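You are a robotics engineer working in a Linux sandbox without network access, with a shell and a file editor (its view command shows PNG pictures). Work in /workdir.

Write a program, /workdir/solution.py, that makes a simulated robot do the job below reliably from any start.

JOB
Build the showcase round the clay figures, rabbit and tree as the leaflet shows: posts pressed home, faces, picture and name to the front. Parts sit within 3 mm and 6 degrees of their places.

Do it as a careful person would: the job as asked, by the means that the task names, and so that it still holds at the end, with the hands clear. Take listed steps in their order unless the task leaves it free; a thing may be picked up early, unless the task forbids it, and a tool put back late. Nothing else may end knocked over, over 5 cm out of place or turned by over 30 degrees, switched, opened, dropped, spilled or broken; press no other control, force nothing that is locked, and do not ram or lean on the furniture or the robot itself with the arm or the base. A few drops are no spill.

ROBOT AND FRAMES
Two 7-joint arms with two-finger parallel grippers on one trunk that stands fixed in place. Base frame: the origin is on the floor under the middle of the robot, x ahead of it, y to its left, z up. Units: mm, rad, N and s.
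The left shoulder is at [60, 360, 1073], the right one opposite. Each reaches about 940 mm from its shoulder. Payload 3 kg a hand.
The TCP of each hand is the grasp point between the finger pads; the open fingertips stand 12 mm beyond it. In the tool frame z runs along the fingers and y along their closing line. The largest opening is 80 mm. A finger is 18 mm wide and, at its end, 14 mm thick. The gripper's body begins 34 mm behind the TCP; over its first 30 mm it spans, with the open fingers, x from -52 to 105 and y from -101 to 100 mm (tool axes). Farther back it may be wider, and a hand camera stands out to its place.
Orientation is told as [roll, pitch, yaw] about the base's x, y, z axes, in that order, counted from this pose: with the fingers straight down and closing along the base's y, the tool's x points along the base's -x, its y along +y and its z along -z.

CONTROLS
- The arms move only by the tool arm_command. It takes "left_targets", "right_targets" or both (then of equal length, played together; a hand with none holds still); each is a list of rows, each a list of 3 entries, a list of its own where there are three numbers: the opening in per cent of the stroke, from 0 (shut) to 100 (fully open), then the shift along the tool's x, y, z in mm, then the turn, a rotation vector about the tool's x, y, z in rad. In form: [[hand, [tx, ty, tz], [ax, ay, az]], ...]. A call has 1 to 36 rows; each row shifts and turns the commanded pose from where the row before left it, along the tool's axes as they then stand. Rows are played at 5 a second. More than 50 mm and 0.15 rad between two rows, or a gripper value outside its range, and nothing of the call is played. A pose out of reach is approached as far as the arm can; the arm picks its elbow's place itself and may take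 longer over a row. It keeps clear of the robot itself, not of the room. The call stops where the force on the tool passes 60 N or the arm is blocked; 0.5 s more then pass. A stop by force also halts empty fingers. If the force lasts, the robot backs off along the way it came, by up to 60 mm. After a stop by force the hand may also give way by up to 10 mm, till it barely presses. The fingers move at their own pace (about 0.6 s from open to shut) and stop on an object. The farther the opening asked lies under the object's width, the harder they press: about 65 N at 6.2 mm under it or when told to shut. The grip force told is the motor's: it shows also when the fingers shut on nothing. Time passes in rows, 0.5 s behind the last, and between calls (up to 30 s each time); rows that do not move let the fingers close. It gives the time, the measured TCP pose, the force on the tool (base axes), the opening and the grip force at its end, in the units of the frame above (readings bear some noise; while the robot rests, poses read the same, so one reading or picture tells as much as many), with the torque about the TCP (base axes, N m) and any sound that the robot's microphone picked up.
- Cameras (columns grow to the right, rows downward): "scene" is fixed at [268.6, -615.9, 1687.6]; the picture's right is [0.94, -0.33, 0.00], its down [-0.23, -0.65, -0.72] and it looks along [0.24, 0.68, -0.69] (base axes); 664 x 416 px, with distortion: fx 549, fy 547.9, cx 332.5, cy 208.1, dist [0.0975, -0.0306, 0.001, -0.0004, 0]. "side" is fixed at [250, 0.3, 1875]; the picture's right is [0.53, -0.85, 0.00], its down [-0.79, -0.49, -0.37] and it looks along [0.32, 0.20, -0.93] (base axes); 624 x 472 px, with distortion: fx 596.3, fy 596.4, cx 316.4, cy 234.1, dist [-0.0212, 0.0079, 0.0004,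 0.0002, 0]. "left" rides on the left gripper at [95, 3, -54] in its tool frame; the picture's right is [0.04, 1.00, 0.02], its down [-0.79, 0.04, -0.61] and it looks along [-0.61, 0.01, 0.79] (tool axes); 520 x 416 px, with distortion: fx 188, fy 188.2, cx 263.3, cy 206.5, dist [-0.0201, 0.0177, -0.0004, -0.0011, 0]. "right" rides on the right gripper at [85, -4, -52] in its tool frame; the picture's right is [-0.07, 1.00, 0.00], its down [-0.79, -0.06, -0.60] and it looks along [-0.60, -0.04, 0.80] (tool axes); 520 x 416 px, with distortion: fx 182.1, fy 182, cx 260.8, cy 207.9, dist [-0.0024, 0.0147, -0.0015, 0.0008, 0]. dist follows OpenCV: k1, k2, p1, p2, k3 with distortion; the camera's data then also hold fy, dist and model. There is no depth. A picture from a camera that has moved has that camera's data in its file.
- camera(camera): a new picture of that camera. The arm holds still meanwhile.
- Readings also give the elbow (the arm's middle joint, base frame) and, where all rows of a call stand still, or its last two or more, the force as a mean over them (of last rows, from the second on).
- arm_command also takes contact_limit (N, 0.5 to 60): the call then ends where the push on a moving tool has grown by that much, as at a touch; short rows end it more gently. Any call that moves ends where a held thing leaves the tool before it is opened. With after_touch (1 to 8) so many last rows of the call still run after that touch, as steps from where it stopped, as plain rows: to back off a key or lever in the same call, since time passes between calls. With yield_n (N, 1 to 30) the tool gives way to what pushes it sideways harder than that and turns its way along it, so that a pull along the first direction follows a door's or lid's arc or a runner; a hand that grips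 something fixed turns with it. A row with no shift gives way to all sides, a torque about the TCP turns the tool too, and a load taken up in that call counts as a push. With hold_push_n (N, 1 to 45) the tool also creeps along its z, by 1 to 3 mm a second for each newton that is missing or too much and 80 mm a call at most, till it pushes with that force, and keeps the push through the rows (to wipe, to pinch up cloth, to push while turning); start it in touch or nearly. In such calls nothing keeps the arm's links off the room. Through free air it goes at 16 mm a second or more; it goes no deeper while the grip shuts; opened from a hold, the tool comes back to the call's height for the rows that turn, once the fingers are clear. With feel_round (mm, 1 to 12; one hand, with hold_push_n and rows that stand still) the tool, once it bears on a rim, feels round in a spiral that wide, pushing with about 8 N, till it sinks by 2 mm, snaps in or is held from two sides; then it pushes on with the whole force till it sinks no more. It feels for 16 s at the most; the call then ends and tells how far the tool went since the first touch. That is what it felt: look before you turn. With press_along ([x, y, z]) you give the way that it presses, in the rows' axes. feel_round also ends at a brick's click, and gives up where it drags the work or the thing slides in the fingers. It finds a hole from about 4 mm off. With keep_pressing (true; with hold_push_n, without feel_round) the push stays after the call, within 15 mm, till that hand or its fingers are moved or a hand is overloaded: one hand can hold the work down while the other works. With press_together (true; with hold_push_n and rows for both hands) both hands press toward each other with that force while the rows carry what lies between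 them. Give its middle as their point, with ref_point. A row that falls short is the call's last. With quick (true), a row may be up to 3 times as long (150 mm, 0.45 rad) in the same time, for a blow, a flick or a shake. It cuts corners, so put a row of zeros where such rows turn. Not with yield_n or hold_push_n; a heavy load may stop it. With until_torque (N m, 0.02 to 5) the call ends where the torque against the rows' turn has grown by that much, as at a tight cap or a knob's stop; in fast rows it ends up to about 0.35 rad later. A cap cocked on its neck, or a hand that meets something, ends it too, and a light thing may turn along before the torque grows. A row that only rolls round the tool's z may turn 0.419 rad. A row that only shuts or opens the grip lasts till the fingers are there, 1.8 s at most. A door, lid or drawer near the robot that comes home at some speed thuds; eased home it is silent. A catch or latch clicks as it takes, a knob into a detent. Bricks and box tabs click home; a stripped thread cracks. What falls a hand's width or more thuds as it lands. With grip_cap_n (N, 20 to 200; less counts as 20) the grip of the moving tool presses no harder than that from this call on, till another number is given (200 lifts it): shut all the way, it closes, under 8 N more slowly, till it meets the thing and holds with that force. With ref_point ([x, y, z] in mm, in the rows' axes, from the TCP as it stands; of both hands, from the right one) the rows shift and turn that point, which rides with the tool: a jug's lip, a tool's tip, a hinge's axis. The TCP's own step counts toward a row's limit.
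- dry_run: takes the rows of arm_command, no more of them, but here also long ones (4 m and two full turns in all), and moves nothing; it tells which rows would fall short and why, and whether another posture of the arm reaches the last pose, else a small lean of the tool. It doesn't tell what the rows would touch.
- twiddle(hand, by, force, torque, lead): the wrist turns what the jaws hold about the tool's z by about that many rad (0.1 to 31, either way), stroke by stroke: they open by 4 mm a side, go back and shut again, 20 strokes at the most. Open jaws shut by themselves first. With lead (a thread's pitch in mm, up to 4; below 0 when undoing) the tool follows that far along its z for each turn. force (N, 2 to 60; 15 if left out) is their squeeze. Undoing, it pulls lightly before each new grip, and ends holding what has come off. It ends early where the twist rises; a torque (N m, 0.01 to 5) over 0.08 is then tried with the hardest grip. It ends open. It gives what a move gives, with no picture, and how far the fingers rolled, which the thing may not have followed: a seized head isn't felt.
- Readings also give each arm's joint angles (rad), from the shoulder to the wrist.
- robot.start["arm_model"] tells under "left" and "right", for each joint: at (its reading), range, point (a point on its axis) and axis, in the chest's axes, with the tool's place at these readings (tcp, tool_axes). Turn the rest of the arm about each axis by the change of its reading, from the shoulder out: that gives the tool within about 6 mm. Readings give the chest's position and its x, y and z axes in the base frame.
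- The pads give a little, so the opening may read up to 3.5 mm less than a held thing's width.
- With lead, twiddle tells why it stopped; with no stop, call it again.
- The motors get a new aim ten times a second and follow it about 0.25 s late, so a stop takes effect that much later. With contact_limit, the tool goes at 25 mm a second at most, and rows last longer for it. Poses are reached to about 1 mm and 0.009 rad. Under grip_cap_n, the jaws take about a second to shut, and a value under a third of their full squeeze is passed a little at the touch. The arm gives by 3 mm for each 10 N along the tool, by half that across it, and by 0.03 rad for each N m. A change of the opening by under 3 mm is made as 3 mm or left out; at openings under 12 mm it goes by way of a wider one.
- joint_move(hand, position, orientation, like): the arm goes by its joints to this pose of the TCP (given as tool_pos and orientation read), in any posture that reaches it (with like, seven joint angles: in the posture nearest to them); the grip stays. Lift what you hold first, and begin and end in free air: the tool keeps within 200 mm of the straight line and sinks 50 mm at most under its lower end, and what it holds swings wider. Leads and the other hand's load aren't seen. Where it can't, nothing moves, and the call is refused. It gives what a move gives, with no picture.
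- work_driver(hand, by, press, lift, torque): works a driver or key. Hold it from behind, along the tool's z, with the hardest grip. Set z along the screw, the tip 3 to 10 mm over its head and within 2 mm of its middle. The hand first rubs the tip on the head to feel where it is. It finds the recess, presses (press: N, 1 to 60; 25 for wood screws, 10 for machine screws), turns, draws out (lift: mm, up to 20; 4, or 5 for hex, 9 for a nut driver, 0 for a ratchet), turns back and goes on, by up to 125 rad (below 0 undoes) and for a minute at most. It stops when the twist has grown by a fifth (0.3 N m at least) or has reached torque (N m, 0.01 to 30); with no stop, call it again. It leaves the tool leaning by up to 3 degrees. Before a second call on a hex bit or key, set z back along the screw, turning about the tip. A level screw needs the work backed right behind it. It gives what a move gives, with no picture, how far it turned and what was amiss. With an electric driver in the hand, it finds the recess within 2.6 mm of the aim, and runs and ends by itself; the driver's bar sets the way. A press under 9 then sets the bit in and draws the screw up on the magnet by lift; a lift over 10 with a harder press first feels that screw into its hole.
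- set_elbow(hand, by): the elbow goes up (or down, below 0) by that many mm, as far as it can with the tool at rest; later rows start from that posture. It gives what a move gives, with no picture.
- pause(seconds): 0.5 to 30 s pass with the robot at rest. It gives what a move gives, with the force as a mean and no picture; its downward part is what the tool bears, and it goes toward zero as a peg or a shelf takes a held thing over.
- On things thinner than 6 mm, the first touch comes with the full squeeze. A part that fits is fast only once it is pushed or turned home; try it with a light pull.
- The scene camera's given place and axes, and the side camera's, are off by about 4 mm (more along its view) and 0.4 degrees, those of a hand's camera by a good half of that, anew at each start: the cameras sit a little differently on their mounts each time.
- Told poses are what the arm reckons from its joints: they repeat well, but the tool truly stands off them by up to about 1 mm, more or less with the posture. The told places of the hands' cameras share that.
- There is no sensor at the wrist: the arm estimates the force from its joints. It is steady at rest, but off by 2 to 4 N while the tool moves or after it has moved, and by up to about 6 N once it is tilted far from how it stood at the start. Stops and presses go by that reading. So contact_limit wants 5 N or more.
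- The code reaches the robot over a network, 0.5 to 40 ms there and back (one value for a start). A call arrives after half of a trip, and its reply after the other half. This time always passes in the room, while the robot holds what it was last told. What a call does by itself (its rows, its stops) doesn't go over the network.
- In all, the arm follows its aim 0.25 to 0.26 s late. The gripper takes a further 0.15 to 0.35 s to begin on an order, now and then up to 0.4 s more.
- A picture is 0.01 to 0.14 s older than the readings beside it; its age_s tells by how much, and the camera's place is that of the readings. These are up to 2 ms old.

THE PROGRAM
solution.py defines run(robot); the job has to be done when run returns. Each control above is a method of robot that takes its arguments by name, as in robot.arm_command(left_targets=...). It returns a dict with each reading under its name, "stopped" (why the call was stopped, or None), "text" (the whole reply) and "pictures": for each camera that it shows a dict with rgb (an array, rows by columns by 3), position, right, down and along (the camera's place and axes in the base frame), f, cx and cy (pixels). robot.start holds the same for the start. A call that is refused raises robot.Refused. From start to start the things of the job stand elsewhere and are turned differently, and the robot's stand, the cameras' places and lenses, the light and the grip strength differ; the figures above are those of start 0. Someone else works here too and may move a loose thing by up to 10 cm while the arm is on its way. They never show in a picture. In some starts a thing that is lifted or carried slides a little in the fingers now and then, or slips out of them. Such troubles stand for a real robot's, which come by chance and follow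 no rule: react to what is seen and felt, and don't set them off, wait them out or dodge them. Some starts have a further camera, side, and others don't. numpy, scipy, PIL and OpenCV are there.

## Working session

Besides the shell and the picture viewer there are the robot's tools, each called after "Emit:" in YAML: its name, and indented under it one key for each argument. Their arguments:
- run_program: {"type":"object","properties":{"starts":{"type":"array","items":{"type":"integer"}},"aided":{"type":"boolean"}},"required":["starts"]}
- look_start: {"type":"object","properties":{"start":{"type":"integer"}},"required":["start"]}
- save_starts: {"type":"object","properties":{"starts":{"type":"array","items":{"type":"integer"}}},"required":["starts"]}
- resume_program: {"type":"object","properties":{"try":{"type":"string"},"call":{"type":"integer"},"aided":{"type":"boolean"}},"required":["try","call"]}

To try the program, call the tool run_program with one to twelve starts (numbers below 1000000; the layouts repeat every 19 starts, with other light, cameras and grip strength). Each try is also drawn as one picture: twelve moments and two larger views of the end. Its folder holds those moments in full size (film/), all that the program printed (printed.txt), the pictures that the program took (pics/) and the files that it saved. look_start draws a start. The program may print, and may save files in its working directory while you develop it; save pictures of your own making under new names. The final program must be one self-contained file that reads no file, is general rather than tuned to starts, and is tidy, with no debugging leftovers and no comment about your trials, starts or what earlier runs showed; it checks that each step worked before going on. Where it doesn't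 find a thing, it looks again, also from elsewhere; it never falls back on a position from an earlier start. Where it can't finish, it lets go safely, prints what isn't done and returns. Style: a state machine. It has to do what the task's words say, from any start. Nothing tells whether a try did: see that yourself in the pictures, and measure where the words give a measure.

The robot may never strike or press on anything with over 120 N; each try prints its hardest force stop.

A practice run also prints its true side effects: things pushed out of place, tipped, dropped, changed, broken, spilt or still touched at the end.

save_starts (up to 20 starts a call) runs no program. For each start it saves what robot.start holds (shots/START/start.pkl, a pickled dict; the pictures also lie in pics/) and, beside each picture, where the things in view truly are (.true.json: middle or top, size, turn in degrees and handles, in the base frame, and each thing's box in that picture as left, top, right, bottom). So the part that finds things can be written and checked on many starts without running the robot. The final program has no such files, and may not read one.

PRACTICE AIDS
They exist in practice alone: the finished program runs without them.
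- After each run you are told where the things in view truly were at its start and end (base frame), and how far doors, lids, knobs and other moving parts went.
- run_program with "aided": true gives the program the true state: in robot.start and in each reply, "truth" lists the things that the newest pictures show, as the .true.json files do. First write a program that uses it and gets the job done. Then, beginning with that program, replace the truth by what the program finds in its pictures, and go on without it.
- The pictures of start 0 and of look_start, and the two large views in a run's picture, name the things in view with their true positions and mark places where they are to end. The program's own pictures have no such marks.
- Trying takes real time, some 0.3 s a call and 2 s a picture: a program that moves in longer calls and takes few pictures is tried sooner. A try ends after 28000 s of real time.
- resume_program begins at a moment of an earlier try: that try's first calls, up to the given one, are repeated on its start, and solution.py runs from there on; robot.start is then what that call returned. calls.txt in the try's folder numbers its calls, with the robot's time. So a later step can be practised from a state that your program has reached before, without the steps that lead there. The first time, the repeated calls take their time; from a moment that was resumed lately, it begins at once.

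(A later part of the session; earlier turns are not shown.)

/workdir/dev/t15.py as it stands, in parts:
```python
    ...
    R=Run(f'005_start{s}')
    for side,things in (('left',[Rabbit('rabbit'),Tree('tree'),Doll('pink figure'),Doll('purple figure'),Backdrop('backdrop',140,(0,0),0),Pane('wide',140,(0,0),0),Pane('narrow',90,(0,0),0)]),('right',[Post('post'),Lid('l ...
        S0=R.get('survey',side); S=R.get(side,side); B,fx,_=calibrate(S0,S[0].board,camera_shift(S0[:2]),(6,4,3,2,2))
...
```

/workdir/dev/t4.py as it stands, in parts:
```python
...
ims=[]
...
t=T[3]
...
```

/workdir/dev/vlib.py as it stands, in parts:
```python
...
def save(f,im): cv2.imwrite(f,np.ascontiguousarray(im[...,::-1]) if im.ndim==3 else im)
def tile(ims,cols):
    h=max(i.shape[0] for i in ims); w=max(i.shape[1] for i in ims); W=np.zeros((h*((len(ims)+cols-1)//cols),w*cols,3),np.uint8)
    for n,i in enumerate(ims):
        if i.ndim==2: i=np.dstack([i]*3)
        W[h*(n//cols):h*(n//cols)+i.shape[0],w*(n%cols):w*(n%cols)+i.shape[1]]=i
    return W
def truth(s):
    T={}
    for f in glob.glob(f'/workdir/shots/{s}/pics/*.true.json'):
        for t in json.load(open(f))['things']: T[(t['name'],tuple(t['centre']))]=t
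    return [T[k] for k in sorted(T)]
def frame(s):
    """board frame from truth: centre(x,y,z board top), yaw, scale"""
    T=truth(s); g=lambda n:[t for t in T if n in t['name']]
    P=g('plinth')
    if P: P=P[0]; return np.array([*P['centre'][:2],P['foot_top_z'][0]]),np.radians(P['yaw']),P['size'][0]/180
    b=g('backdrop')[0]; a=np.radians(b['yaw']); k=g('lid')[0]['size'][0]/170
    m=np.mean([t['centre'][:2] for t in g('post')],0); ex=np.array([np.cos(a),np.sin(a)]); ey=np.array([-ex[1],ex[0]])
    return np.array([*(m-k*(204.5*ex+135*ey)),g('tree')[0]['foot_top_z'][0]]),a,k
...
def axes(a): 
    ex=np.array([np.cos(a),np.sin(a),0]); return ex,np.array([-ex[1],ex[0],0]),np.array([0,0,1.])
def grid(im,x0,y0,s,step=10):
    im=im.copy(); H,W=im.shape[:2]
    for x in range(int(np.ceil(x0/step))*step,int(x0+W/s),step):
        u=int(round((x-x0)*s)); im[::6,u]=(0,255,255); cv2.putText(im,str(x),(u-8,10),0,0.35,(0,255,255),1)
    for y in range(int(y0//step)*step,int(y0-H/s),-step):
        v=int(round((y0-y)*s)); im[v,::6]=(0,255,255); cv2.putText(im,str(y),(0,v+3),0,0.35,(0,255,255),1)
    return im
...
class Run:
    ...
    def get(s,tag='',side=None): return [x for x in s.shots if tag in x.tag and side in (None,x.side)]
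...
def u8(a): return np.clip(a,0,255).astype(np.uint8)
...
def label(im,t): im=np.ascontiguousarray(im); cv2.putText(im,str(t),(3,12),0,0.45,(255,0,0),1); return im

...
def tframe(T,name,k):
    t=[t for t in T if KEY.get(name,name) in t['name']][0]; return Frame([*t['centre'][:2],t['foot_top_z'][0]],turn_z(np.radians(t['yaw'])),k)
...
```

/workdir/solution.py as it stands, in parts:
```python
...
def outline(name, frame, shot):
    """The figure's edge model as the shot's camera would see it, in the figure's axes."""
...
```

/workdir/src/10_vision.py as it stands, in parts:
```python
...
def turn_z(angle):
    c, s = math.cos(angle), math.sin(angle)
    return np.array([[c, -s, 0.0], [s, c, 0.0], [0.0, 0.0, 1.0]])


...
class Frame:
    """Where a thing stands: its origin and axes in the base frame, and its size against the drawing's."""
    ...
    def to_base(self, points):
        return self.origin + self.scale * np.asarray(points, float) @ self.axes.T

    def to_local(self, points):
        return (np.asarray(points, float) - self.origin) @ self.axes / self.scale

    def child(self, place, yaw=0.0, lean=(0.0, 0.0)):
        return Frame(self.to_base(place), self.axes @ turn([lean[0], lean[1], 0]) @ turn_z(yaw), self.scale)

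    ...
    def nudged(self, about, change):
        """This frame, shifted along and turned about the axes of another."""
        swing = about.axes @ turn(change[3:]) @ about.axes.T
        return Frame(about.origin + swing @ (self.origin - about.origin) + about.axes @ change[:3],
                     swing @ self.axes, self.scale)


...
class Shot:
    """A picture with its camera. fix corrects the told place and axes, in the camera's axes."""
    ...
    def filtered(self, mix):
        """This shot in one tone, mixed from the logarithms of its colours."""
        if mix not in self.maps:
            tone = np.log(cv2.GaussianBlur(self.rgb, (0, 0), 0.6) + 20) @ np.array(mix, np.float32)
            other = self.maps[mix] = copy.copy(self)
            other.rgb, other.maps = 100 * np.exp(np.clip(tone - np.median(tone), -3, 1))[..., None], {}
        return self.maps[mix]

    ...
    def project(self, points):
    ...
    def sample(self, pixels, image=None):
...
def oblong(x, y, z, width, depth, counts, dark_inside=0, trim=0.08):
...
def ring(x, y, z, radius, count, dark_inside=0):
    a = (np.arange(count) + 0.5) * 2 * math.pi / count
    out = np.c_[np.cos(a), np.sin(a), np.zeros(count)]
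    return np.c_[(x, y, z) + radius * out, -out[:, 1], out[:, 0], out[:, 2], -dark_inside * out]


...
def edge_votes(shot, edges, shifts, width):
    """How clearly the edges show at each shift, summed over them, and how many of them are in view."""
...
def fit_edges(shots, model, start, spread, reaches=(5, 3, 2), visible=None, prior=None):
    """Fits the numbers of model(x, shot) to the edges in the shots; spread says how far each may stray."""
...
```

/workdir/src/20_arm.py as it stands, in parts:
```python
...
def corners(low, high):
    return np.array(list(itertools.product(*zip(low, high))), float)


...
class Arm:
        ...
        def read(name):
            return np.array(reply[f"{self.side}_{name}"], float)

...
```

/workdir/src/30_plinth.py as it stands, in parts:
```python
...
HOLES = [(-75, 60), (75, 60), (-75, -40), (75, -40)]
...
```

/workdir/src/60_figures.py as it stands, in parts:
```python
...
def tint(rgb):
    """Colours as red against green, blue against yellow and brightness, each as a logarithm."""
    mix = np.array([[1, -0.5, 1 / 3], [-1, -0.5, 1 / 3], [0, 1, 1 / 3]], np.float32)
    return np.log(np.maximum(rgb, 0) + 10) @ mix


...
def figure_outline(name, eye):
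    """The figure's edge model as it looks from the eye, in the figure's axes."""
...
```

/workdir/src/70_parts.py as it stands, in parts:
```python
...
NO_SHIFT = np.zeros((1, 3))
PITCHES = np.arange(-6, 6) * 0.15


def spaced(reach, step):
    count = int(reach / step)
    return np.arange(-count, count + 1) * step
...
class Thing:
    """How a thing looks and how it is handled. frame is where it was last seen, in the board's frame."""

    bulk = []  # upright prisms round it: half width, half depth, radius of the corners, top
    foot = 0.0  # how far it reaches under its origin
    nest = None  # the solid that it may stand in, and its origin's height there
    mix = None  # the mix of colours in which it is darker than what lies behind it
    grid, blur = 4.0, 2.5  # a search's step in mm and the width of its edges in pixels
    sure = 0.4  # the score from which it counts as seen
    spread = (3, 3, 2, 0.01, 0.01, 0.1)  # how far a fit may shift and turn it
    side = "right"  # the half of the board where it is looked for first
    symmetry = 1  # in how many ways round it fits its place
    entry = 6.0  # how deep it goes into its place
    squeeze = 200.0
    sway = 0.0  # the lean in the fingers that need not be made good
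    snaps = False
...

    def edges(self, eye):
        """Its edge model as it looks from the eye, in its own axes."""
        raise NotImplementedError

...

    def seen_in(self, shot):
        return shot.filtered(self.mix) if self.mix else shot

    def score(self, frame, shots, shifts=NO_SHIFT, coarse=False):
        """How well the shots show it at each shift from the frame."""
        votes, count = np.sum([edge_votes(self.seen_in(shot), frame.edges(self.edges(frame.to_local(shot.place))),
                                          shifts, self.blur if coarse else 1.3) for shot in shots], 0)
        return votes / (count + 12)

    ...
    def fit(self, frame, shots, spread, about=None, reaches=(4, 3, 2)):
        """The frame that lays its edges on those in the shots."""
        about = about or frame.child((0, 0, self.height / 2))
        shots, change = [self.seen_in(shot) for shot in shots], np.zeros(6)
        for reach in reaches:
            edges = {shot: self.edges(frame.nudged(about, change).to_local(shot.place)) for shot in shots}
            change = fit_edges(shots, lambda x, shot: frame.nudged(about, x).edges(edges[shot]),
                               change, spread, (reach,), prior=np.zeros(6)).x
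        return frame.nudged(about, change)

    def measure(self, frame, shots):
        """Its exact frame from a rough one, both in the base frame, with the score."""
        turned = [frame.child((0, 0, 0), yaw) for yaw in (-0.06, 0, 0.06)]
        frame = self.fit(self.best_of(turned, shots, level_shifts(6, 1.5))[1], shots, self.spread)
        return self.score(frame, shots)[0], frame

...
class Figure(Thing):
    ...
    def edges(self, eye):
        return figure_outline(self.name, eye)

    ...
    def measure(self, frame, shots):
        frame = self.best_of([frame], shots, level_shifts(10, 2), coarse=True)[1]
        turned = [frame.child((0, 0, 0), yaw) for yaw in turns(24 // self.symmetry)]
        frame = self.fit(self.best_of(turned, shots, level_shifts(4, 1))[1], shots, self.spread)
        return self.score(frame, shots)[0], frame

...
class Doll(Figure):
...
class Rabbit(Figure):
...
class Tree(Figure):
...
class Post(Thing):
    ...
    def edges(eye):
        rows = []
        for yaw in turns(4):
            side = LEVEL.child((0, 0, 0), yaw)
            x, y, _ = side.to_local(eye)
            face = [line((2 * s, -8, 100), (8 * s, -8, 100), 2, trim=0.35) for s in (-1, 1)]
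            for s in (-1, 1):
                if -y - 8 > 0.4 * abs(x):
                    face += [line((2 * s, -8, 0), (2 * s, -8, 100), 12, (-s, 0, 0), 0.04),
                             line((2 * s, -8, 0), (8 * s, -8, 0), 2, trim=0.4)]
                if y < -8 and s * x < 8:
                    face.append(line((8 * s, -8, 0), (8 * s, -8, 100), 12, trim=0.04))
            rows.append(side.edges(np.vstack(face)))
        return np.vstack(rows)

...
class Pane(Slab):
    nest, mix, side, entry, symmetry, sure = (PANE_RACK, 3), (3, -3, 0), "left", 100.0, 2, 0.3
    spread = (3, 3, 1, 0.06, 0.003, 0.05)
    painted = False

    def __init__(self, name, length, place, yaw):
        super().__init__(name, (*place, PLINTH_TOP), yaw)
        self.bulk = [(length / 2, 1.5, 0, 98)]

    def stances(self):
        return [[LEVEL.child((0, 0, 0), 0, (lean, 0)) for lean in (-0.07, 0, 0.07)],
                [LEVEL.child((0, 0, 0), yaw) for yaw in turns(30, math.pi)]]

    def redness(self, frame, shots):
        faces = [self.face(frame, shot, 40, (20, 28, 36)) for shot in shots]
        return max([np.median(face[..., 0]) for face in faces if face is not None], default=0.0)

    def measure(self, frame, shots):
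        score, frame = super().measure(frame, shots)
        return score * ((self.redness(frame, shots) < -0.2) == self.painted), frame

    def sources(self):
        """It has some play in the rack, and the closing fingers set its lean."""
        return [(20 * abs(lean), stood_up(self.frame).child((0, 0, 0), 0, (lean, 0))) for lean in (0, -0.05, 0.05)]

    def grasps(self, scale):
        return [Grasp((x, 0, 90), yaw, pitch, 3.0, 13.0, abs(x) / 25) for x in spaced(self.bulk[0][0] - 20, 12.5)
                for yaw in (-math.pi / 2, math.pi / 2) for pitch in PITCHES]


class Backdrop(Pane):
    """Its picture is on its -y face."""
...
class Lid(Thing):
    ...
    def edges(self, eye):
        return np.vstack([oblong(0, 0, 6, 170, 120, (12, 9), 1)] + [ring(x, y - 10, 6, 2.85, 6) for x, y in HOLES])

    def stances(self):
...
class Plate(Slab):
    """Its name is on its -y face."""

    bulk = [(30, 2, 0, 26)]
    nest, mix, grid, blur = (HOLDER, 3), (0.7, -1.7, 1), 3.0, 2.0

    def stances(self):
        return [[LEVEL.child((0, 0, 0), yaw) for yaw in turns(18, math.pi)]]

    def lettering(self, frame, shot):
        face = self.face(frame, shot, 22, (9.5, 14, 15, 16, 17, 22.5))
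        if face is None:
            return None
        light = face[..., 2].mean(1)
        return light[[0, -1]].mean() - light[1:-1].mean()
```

View /workdir/v/a.png

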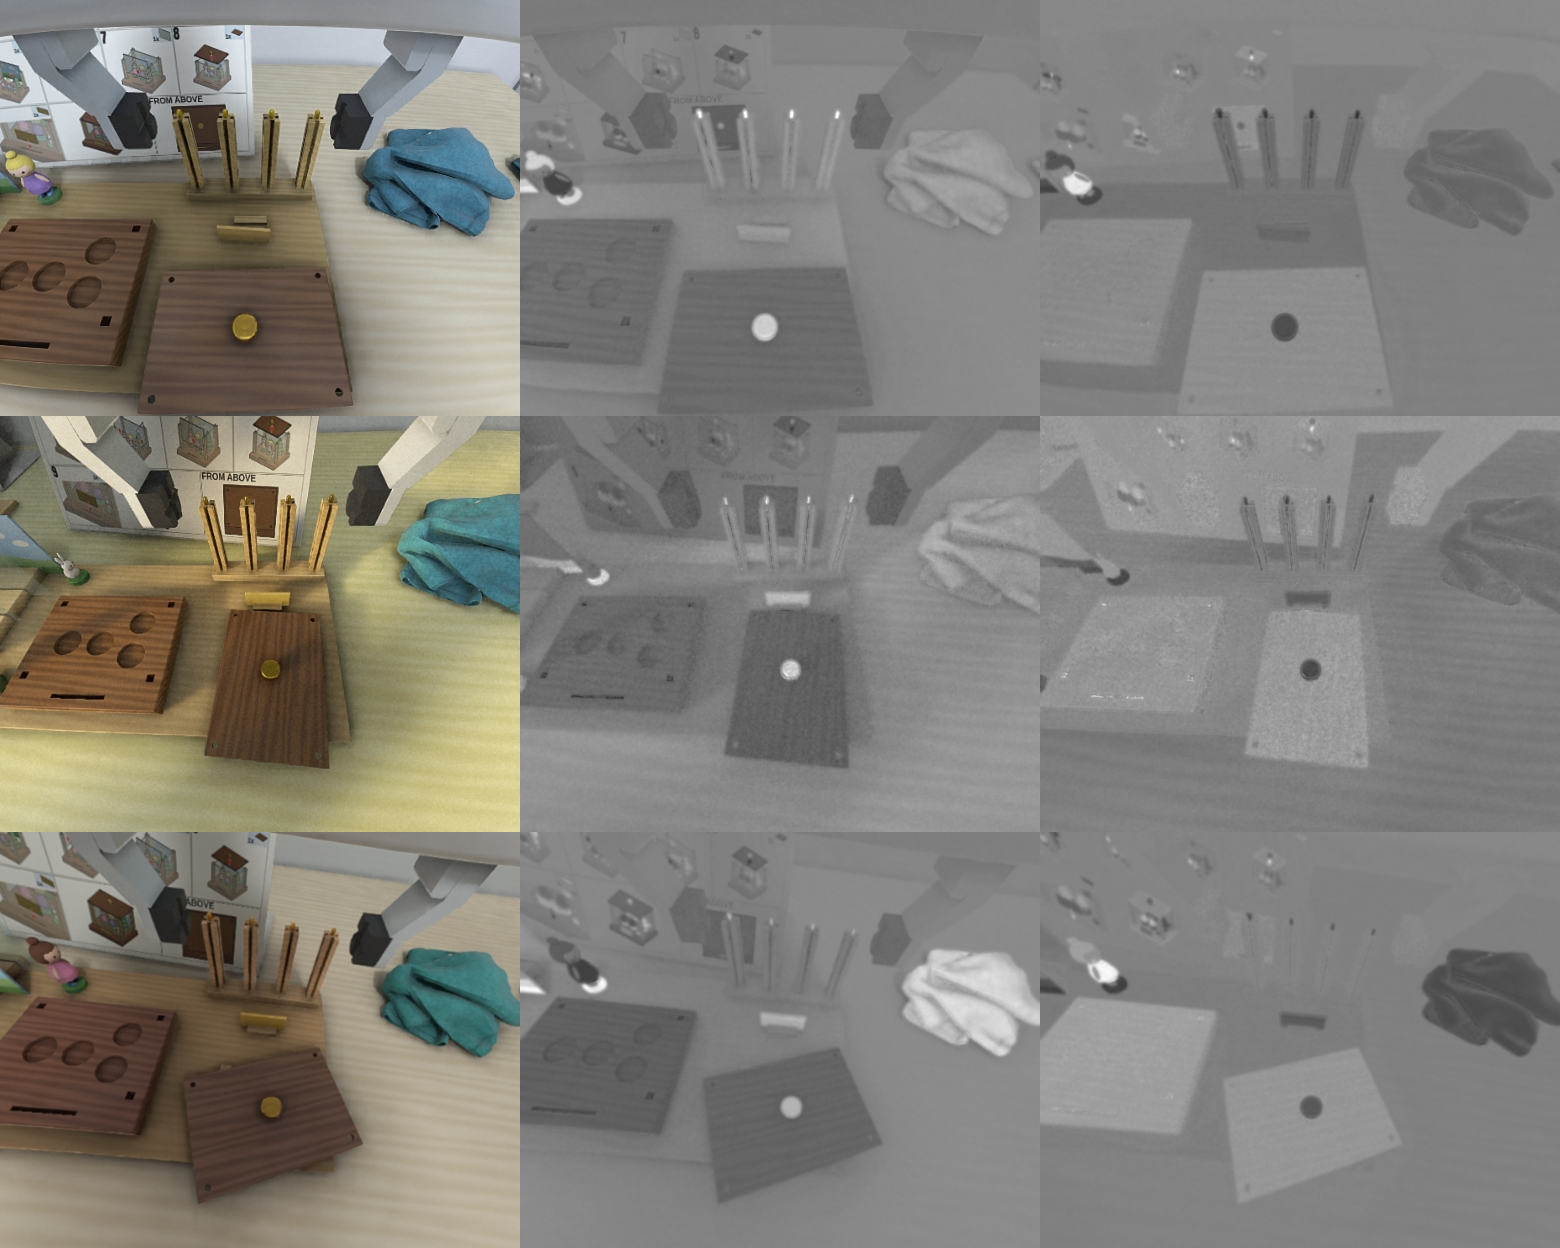

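```bash
cd /workdir && cat > dev/t16.py <<'E'
exec(open('/workdir/dev/vlib.py').read())
import os
D=[];ims=[]
for s in sorted(map(int,os.listdir('shots'))):
    st=pickle.load(open(f'shots/{s}/start.pkl','rb')); c,a,k=frame(s); B=Frame(c,turn_z(a),k)
    sh=Shot(st['pictures']['scene']); J={t['name']:t for t in json.load(open(glob.glob(f'shots/{s}/pics/*scene.true.json')[0]))['things']}
    if 'gold name plate' not in J: continue
    P=tframe(truth(s),'name plate',k); Ld=tframe(truth(s),'lid',k)
    px=sh.project(P.to_base(corners((-30,-2,0),(30,2,26)))); b=np.array(J['gold name plate']['box']); off=(b[:2]+b[2:])/2-(px.min(0)+px.max(0))/2
    off=np.clip(off,-6,6)
    g=lambda pts:np.median(tint(sh.sample(sh.project(pts)+off)),0)
    pl=g(P.to_base([(x,0,z) for x in range(-22,23,4) for z in (18,22)])); bd=g(B.to_base([(x,y,0) for x in list(range(120,160,5))+list(range(255,285,5)) for y in (85,95,105)]))
    ld=g(Ld.to_base([(x,y,6) for x in range(-60,61,10) for y in (-40,40)])); tb=g(B.to_base([(x,-140,-12) for x in range(0,330,10)])); pn=g(B.to_base([(x,y,22) for x in range(-60,20,5) for y in (-40,40)]))
    D.append([pl-bd,ld-bd,ld-tb,pl-pn,pn-bd]); u,v=px.mean(0).astype(int); ims.append(label(cv2.resize(u8(sh.rgb)[max(v-25,0):v+25,u-35:u+35],None,fx=2,fy=2),s))
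D=np.array(D); print(len(D))
for i,n in enumerate(['plate-board','lid-board','lid-table','plate-plinth','plinth-board']):
    d=D[:,i]; w=np.linalg.solve(np.cov(d[:,:2].T)+np.eye(2)*4e-4,d[:,:2].mean(0)); w/=np.linalg.norm(w); print(n,d.mean(0),d.std(0),'w',w,np.percentile(d[:,:2]@w,[0,5,20,50]))
save('v/a.png',tile(ims,11))
E
python dev/t16.py
```

```text
69
plate-board [ 0.01 -0.26 -0.16] [0.04 0.14 0.17] w [-0.36 -0.93] [-0.07  0.06  0.13  0.24]
lid-board [ 0.06  0.09 -0.23] [0.08 0.11 0.26] w [0.82 0.57] [0.   0.02 0.05 0.09]
lid-table [ 0.19 -0.15 -0.58] [0.08 0.11 0.25] w [1.   0.05] [-0.1   0.04  0.14  0.19]
plate-plinth [-0.08 -0.31 -0.01] [0.06 0.15 0.28] w [-0.9  -0.43] [0.1  0.11 0.17 0.2 ]
plinth-board [ 0.09  0.05 -0.15] [0.05 0.1  0.2 ] w [0.93 0.38] [0.01 0.03 0.06 0.1 ]
```

View /workdir/v/a.png

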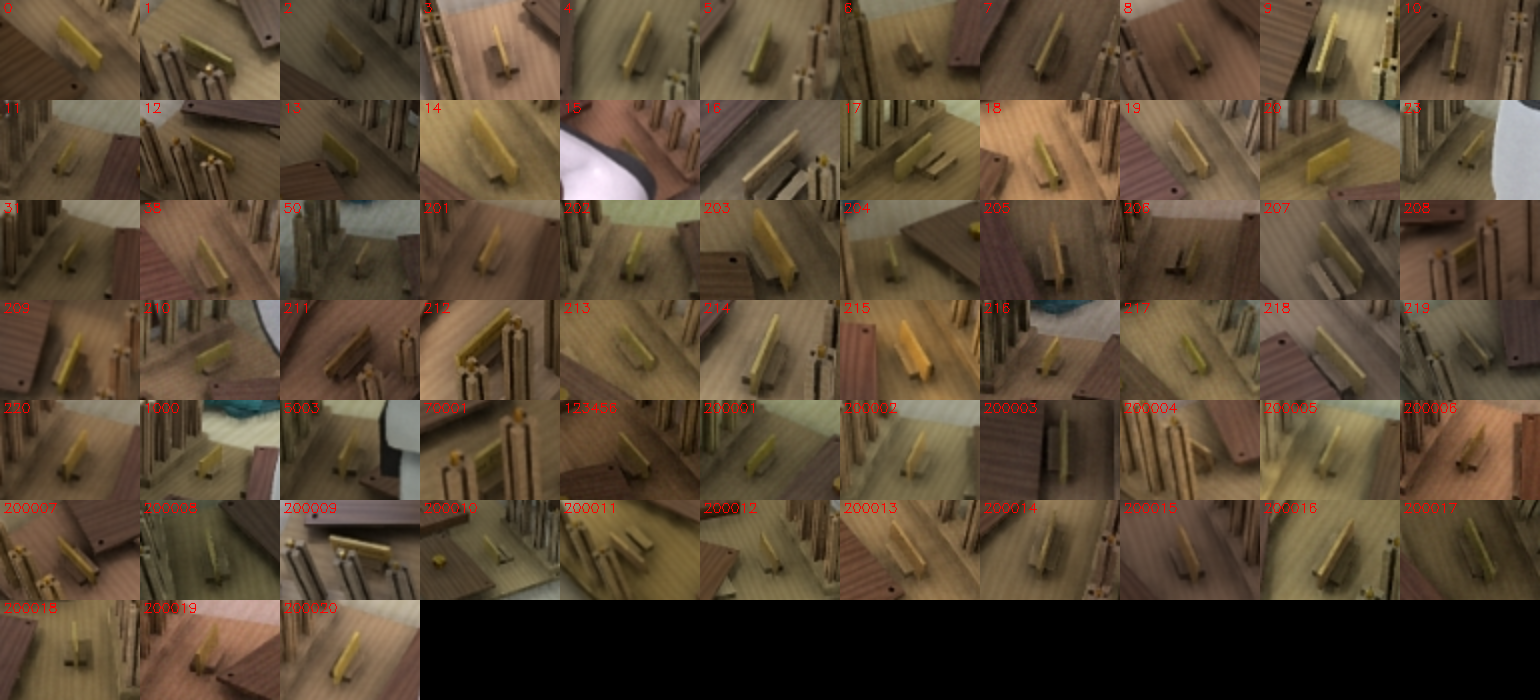

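```bash
cd /workdir && python - <<'E'
p='/workdir/src/70_parts.py'
s=open(p).read()
s=s.replace('''PITCHES = np.arange(-6, 6) * 0.15
''','''PITCHES = np.arange(-6, 6) * 0.15

# Mixes of the colours: the picture as it is, and those in which glass and brass show dark.
PLAIN, GLASS, BRASS = None, (3, -3, 0), (0, -3, 3)
''')
s=s.replace("    mix = None  # the mix of colours in which it is darker than what lies behind it\n","")
s=s.replace('"""Its edge model as it looks from the eye, in its own axes."""','"""Its edge models as it looks from the eye, in its own axes, by the mix of colours in which they show."""')
s=s.replace('''    def seen_in(self, shot):
        return shot.filtered(self.mix) if self.mix else shot

''','''    def views(self, frame, shots):
        return {shot.filtered(mix): rows for shot in shots for mix, rows in self.edges(frame.to_local(shot.place)).items()}

''')
s=s.replace('''        votes, count = np.sum([edge_votes(self.seen_in(shot), frame.edges(self.edges(frame.to_local(shot.place))),
                                          shifts, self.blur if coarse else 1.3) for shot in shots], 0)
''','''        votes, count = np.sum([edge_votes(shot, frame.edges(rows), shifts, self.blur if coarse else 1.3)
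                               for shot, rows in self.views(frame, shots).items()], 0)
''')
s=s.replace('''        about = about or frame.child((0, 0, self.height / 2))
        shots, change = [self.seen_in(shot) for shot in shots], np.zeros(6)
        for reach in reaches:
            edges = {shot: self.edges(frame.nudged(about, change).to_local(shot.place)) for shot in shots}
            change = fit_edges(shots, lambda x, shot: frame.nudged(about, x).edges(edges[shot]),
''','''        about, change = about or frame.child((0, 0, self.height / 2)), np.zeros(6)
        for reach in reaches:
            views = self.views(frame.nudged(about, change), shots)
            change = fit_edges(list(views), lambda x, shot: frame.nudged(about, x).edges(views[shot]),
''')
s=s.replace("return figure_outline(self.name, eye)","return {PLAIN: figure_outline(self.name, eye)}")
s=s.replace('''            rows.append(side.edges(np.vstack(face)))
        return np.vstack(rows)''','''            rows.append(side.edges(np.vstack(face)))
        return {PLAIN: np.vstack(rows)}''')
s=s.replace('''    def edges(self, eye):
        length, thickness''','''    def outline(self, eye):
        length, thickness''')
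s=s.replace('nest, mix, side, entry, symmetry, sure = (PANE_RACK, 3), (3, -3, 0), "left", 100.0, 2, 0.3','nest, side, entry, symmetry, sure = (PANE_RACK, 3), "left", 100.0, 2, 0.3')
s=s.replace('''        self.bulk = [(length / 2, 1.5, 0, 98)]
''','''        self.bulk = [(length / 2, 1.5, 0, 98)]

    def edges(self, eye):
        return {GLASS: self.outline(eye)}
''')
s=s.replace('''        return np.vstack([oblong(0, 0, 6, 170, 120, (12, 9), 1)] + [ring(x, y - 10, 6, 2.85, 6) for x, y in HOLES])
''','''        knob = ring(0, 0, 24.5, 10.8, 30, 1)
        knob[knob[:, :2] @ eye[:2] > 10.8 ** 2, 2] = 14.5
        holes = [ring(x, y - 10, 6, 2.85, 6) for x, y in HOLES]
        return {PLAIN: np.vstack([oblong(0, 0, 6, 170, 120, (12, 9)), *holes]), BRASS: knob}
''')
s=s.replace('''    nest, mix, grid, blur = (HOLDER, 3), (0.7, -1.7, 1), 3.0, 2.0
''','''    nest, grid, blur = (HOLDER, 3), 3.0, 2.0

    def edges(self, eye):
        return {BRASS: self.outline(eye)}
''')
open(p,'w').write(s)
p='/workdir/src/10_vision.py'
s=open(p).read()
s=s.replace('''        if mix not in self.maps:
''','''        if mix is None:
            return self
        if mix not in self.maps:
''').replace("-3, 1))","-2, 1))")
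open(p,'w').write(s)
s=open('/workdir/dev/t15.py').read()
s=s.replace("Rabbit('rabbit'),Tree('tree'),Doll('pink figure'),Doll('purple figure'),","").replace("out[:6]","out[:5 if th.name=='post' else 3]")
open('/workdir/dev/t15.py','w').write(s)
E
export OMP_NUM_THREADS=1; (python dev/t15.py 15 9 > /tmp/a.txt 2>&1 &  python dev/t15.py 16 12 > /tmp/b.txt 2>&1; wait); cat /tmp/a.txt /tmp/b.txt
```

```text
15 left [array([-180.,  -10.,  199.]), array([-150.,  130.,  199.])]
   backdrop cpu 0.4 true [([-195.3, 137.7], 0)]
        0.66 [-195.2  134.3    3.6] 0 3.4 -0.24
   wide cpu 0.4 true [([-194.8, 92.6], 0)]
   narrow cpu 0.4 true [([-194.8, 2.5], 0), ([-195.3, 47.5], 0)]
        0.45 [-195.5   -0.     2.8] -0 3.1 0.04
15 right [array([205.,  -0., 202.]), array([205.,  60., 152.])]
   post cpu 1.6 true [([272.8, 134.5], -180), ([226.8, 135.0], -180)]
        0.65 [135.1 135.7  14.1] 3 0.1 
        0.64 [227.3 136.2  13.5] 0 0.1 
        0.62 [181.1 134.6  14.2] 4 0.2 
        0.57 [272.2 129.2   8.7] -4 0.2 
        0.49 [230.5 175.2  -3.3] 5 0.1 
   lid cpu 5.3 true [([201.8, -17.1], 13)]
        0.64 [201.7 -16.8   9.3] 13 0.1 
        0.34 [227.1 130.4  12.6] 94 0.3 
        0.34 [187.1  73.7   0.2] 138 0.0 
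   name plate cpu 4.7 true [([205.6, 75.1], -180)]
        0.60 [205.2  76.2   3.9] 1 0.1 
9 left [array([-180.,  -11.,  200.]), array([-151.,  130.,  200.])]
   backdrop cpu 0.4 true [([-195.1, 138.2], 0)]
   wide cpu 0.4 true [([-195.7, 92.7], 0)]
        0.57 [-195.1  135.2    3.1] 0 3.2 -0.19
   narrow cpu 0.4 true [([-195.4, 2.5], 0), ([-194.9, 48.0], 0)]
        0.36 [-195.2    0.2    3. ] 0 2.8 -0.00
        0.36 [-220.8  136.3    2.7] 0 2.7 -0.19
9 right [array([204.,  -0., 201.]), array([205.,  60., 150.])]
   post cpu 1.6 true [([135.6, 135.8], -180), ([181.1, 135.4], -180)]
        0.71 [134.7 136.1  13.4] 1 0.1 
        0.68 [227.3 135.9  13.4] 7 0.1 
        0.68 [181.4 135.3  13.8] -1 0.1 
   lid cpu 5.5 true [([211.0, -29.6], 87)]
        0.65 [210.4 -29.8   8.8] 87 0.2 
        0.37 [226.4  72.4   0.1] 62 0.2 
        0.37 [182.1 179.  -11.3] 118 0.1 
   name plate cpu 5.0 true [([205.1, 75.3], -180)]
        0.63 [206.4  76.3   3.8] 2 0.0 
16 left [array([-180.,  -10.,  199.]), array([-150.,  130.,  199.])]
   backdrop cpu 0.4 true [([-196.2, 137.7], 0)]
        0.62 [-195.   134.6    3.1] 0 3.5 -0.26
   wide cpu 0.4 true [([-196.1, 92.6], 0)]
   narrow cpu 0.5 true [([-196.1, 2.3], 0), ([-196.1, 47.5], 0)]
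        0.42 [-110.8  -79.4    0.1] 5 4.8 0.04
        0.30 [-195.1    0.3    3. ] -1 2.2 -0.02
16 right [array([205.,   1., 196.]), array([205.,  61., 147.])]
   post cpu 1.6 true [([135.2, 134.9], -175), ([181.1, 134.7], -5)]
        0.68 [180.9 135.1  14.1] -3 0.2 
        0.67 [135.3 134.5  14.4] 6 0.1 
        0.66 [227.1 135.3  13.6] 6 0.1 
        0.60 [272.4 130.    8.2] -3 0.3 
        0.47 [176.  177.2  -1.3] -9 0.1 
   lid cpu 5.1 true [([201.8, -46.8], -179)]
        0.68 [201.4 -46.2   9.6] 2 0.1 
        0.36 [227.2 129.7  13. ] 87 0.6 
        0.36 [138.3 127.9  14.5] 12 0.1 
   name plate cpu 4.9 true [([198.3, 58.2], 176)]
        0.41 [197.3  58.7   1.7] -4 0.1 
        0.37 [  6.8 -93.4 -11.9] -0 0.0 
        0.35 [278.6 126.7   0.4] 110 0.0 
12 left [array([-180.,  -10.,  201.]), array([-150.,  130.,  200.])]
   backdrop cpu 0.4 true [([-195.3, 93.7], 0)]
        0.65 [-195.1   90.     3.5] 0 3.2 -0.27
   wide cpu 0.4 true [([-196.1, 138.5], 0)]
   narrow cpu 0.4 true [([-195.6, 2.7], 0), ([-195.4, 47.7], 0)]
        0.39 [-195.3   -0.1    3.1] -0 3.5 -0.02
        0.31 [-160.8  -63.8    0. ] -4 5.5 -0.01
12 right [array([205.,   1., 200.]), array([206.,  60., 150.])]
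   post cpu 1.7 true [([273.2, 135.8], -180), ([227.1, 135.9], -180)]
        0.65 [135.9 135.6  14.1] -2 0.1 
        0.62 [228.  136.2  13.7] -0 0.0 
        0.59 [182.1 135.2  14. ] -0 0.1 
        0.47 [231.8 175.5  -1.4] 4 0.1 
   lid cpu 5.6 true [([222.2, -40.9], 20)]
        0.63 [223.2 -40.5   9.6] 21 0.1 
        0.35 [185.1  76.4  -0.5] 26 0.0 
        0.32 [179.8 151.2  14.4] 155 0.1 
   name plate cpu 5.4 true [([205.1, 75.0], -180)]
        0.65 [205.2  75.6   5.5] 0 0.1 
```

```bash
cd /workdir && cat > dev/t14.py <<'E'
exec(open('/workdir/dev/vlib.py').read())
ims=[]
for s in (15,10):
    R=Run(s); sh=R.get('pane front')[0]; B=sh.board; th=Backdrop('b',140,(0,0),0); sc,F=Thing.measure(th,B.child((-195,135,3),0,(-0.06,0)),R.get('rack')+[sh]); print(sc)
    x,z=np.meshgrid(np.arange(-75,75,1/3),np.arange(103,-5,-1/3)); ims.append(grid(u8(sh.sample(sh.project(F.to_base(np.stack([x,0*x-1.5,z],-1))))),-75,103,3,20))
    for p in ((-45,-1.5,78),(0,-1.5,40),(50,-1.5,10)): print(p,tint(sh.sample(sh.project(F.to_base([p]))))-tint(sh.tone))
save('v/a.png',tile(ims,3))
E
python dev/t14.py
```

```text
0.6343163967762848
(-45, -1.5, 78) [[ 0.04 -0.47  0.24]]
(0, -1.5, 40) [[-0.21  0.24  0.18]]
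(50, -1.5, 10) [[-0.27 -0.11 -0.3 ]]
0.6489892948160123
(-45, -1.5, 78) [[ 0.03 -0.54 -0.09]]
(0, -1.5, 40) [[-0.28  0.39  0.02]]
(50, -1.5, 10) [[-0.3  -0.05 -0.43]]
```

View /workdir/v/a.png

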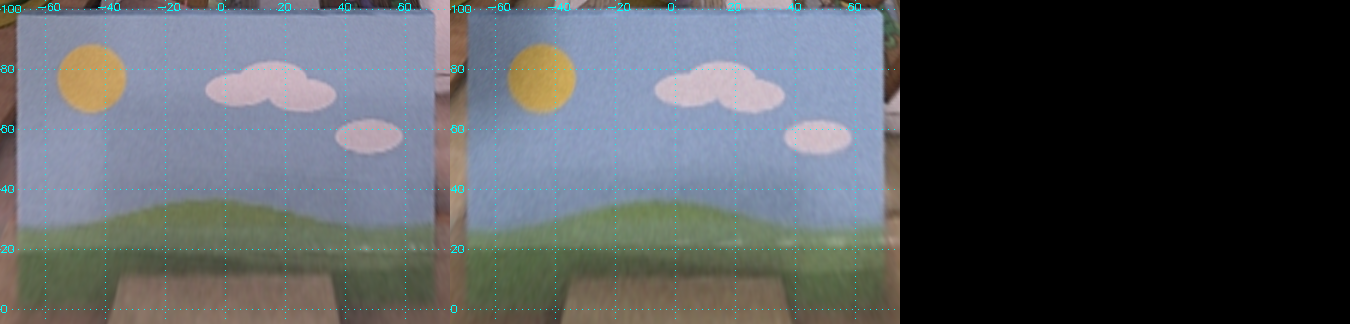

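```bash
cd /workdir && ls -la . src dev
```

```text
.:
total 112
drwxr-xr-x 10 agent agent  4096 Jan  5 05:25 .
drwxr-xr-x 22 root  root   4096 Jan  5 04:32 ..
drwxr-xr-x  2 agent agent  4096 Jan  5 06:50 __pycache__
-rwxr-xr-x  1 agent agent   275 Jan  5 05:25 build.sh
drwxr-xr-x  2 agent agent  4096 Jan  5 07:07 dev
-rw-r--r--  1 agent agent   819 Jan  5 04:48 mont.py
drwxr-xr-x  2 agent agent  4096 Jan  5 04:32 pics
drwxr-xr-x 21 agent agent  4096 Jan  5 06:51 runs
drwxr-xr-x 71 agent agent  4096 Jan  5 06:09 shots
-rw-r--r--  1 agent agent 51276 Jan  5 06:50 solution.py
drwxr-xr-x  2 agent agent  4096 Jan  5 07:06 src
drwxr-xr-x  3 agent agent  4096 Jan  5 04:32 start0
-rw-r--r--  1 agent agent   626 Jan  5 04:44 summ.py
-rw-r--r--  1 agent agent   995 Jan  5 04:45 summ2.py
drwxr-xr-x  2 agent agent  4096 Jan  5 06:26 v

dev:
total 444
drwxr-xr-x  2 agent agent   4096 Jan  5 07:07 .
drwxr-xr-x 10 agent agent   4096 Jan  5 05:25 ..
-rw-r--r--  1 agent agent   1903 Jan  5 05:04 cal.pkl
-rw-r--r--  1 agent agent   1213 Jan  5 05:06 cal2.pkl
-rw-r--r--  1 agent agent    973 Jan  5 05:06 cal3.pkl
-rw-r--r--  1 agent agent    980 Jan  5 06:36 calls.py
-rw-r--r--  1 agent agent 262959 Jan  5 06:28 col.pkl
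-rw-r--r--  1 agent agent   1936 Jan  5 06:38 common.py
-rw-r--r--  1 agent agent   1723 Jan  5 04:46 e1.py
-rw-r--r--  1 agent agent   3139 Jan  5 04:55 e2.py
-rw-r--r--  1 agent agent   1768 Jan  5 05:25 e3.py
-rw-r--r--  1 agent agent   2606 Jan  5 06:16 e4.py
-rw-r--r--  1 agent agent   2762 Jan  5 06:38 e5.py
-rw-r--r--  1 agent agent   6193 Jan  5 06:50 e6.py
-rw-r--r--  1 agent agent   5527 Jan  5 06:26 fm.py
-rw-r--r--  1 agent agent   1190 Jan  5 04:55 frames.py
-rw-r--r--  1 agent agent   1353 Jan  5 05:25 log.py
-rw-r--r--  1 agent agent   1476 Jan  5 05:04 m1.py
-rw-r--r--  1 agent agent   1750 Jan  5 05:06 m2.py
-rw-r--r--  1 agent agent   1003 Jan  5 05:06 m3.py
-rw-r--r--  1 agent agent    844 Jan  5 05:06 m4.py
-rw-r--r--  1 agent agent   1205 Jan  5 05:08 m5.py
-rw-r--r--  1 agent agent    717 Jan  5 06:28 m_doll.pkl
-rw-r--r--  1 agent agent    386 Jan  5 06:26 m_rabbit.pkl
-rw-r--r--  1 agent agent    281 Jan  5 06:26 m_tree.pkl
-rw-r--r--  1 agent agent    361 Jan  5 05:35 show.py
-rw-r--r--  1 agent agent    497 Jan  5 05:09 t1.py
-rw-r--r--  1 agent agent   2202 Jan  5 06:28 t10.py
-rw-r--r--  1 agent agent    895 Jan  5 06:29 t11.py
-rw-r--r--  1 agent agent   1226 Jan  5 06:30 t12.py
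-rw-r--r--  1 agent agent    369 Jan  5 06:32 t13.py
-rw-r--r--  1 agent agent    550 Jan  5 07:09 t14.py
-rw-r--r--  1 agent agent   1206 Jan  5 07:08 t15.py
-rw-r--r--  1 agent agent   1566 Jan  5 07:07 t16.py
-rw-r--r--  1 agent agent    428 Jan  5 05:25 t2.py
-rw-r--r--  1 agent agent    391 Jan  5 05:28 t3.py
-rw-r--r--  1 agent agent   1500 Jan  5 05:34 t4.py
-rw-r--r--  1 agent agent    361 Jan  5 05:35 t5.py
-rw-r--r--  1 agent agent    795 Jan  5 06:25 t6.py
-rw-r--r--  1 agent agent    872 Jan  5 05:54 t7.py
-rw-r--r--  1 agent agent    881 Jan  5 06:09 t8.py
-rw-r--r--  1 agent agent   1791 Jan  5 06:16 t9.py
-rw-r--r--  1 agent agent   6283 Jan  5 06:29 vlib.py
-rw-r--r--  1 agent agent   2053 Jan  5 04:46 xlib.py

src:
total 80
drwxr-xr-x  2 agent agent  4096 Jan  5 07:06 .
drwxr-xr-x 10 agent agent  4096 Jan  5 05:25 ..
-rw-r--r--  1 agent agent   251 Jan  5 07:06 00_head.py
-rw-r--r--  1 agent agent 11295 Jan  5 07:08 10_vision.py
-rw-r--r--  1 agent agent  8507 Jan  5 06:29 20_arm.py
-rw-r--r--  1 agent agent  5459 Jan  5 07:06 30_plinth.py
-rw-r--r--  1 agent agent  1972 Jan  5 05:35 40_survey.py
-rw-r--r--  1 agent agent  4868 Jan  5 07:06 50_plan.py
-rw-r--r--  1 agent agent  7286 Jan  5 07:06 60_figures.py
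-rw-r--r--  1 agent agent 12939 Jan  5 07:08 70_parts.py
```

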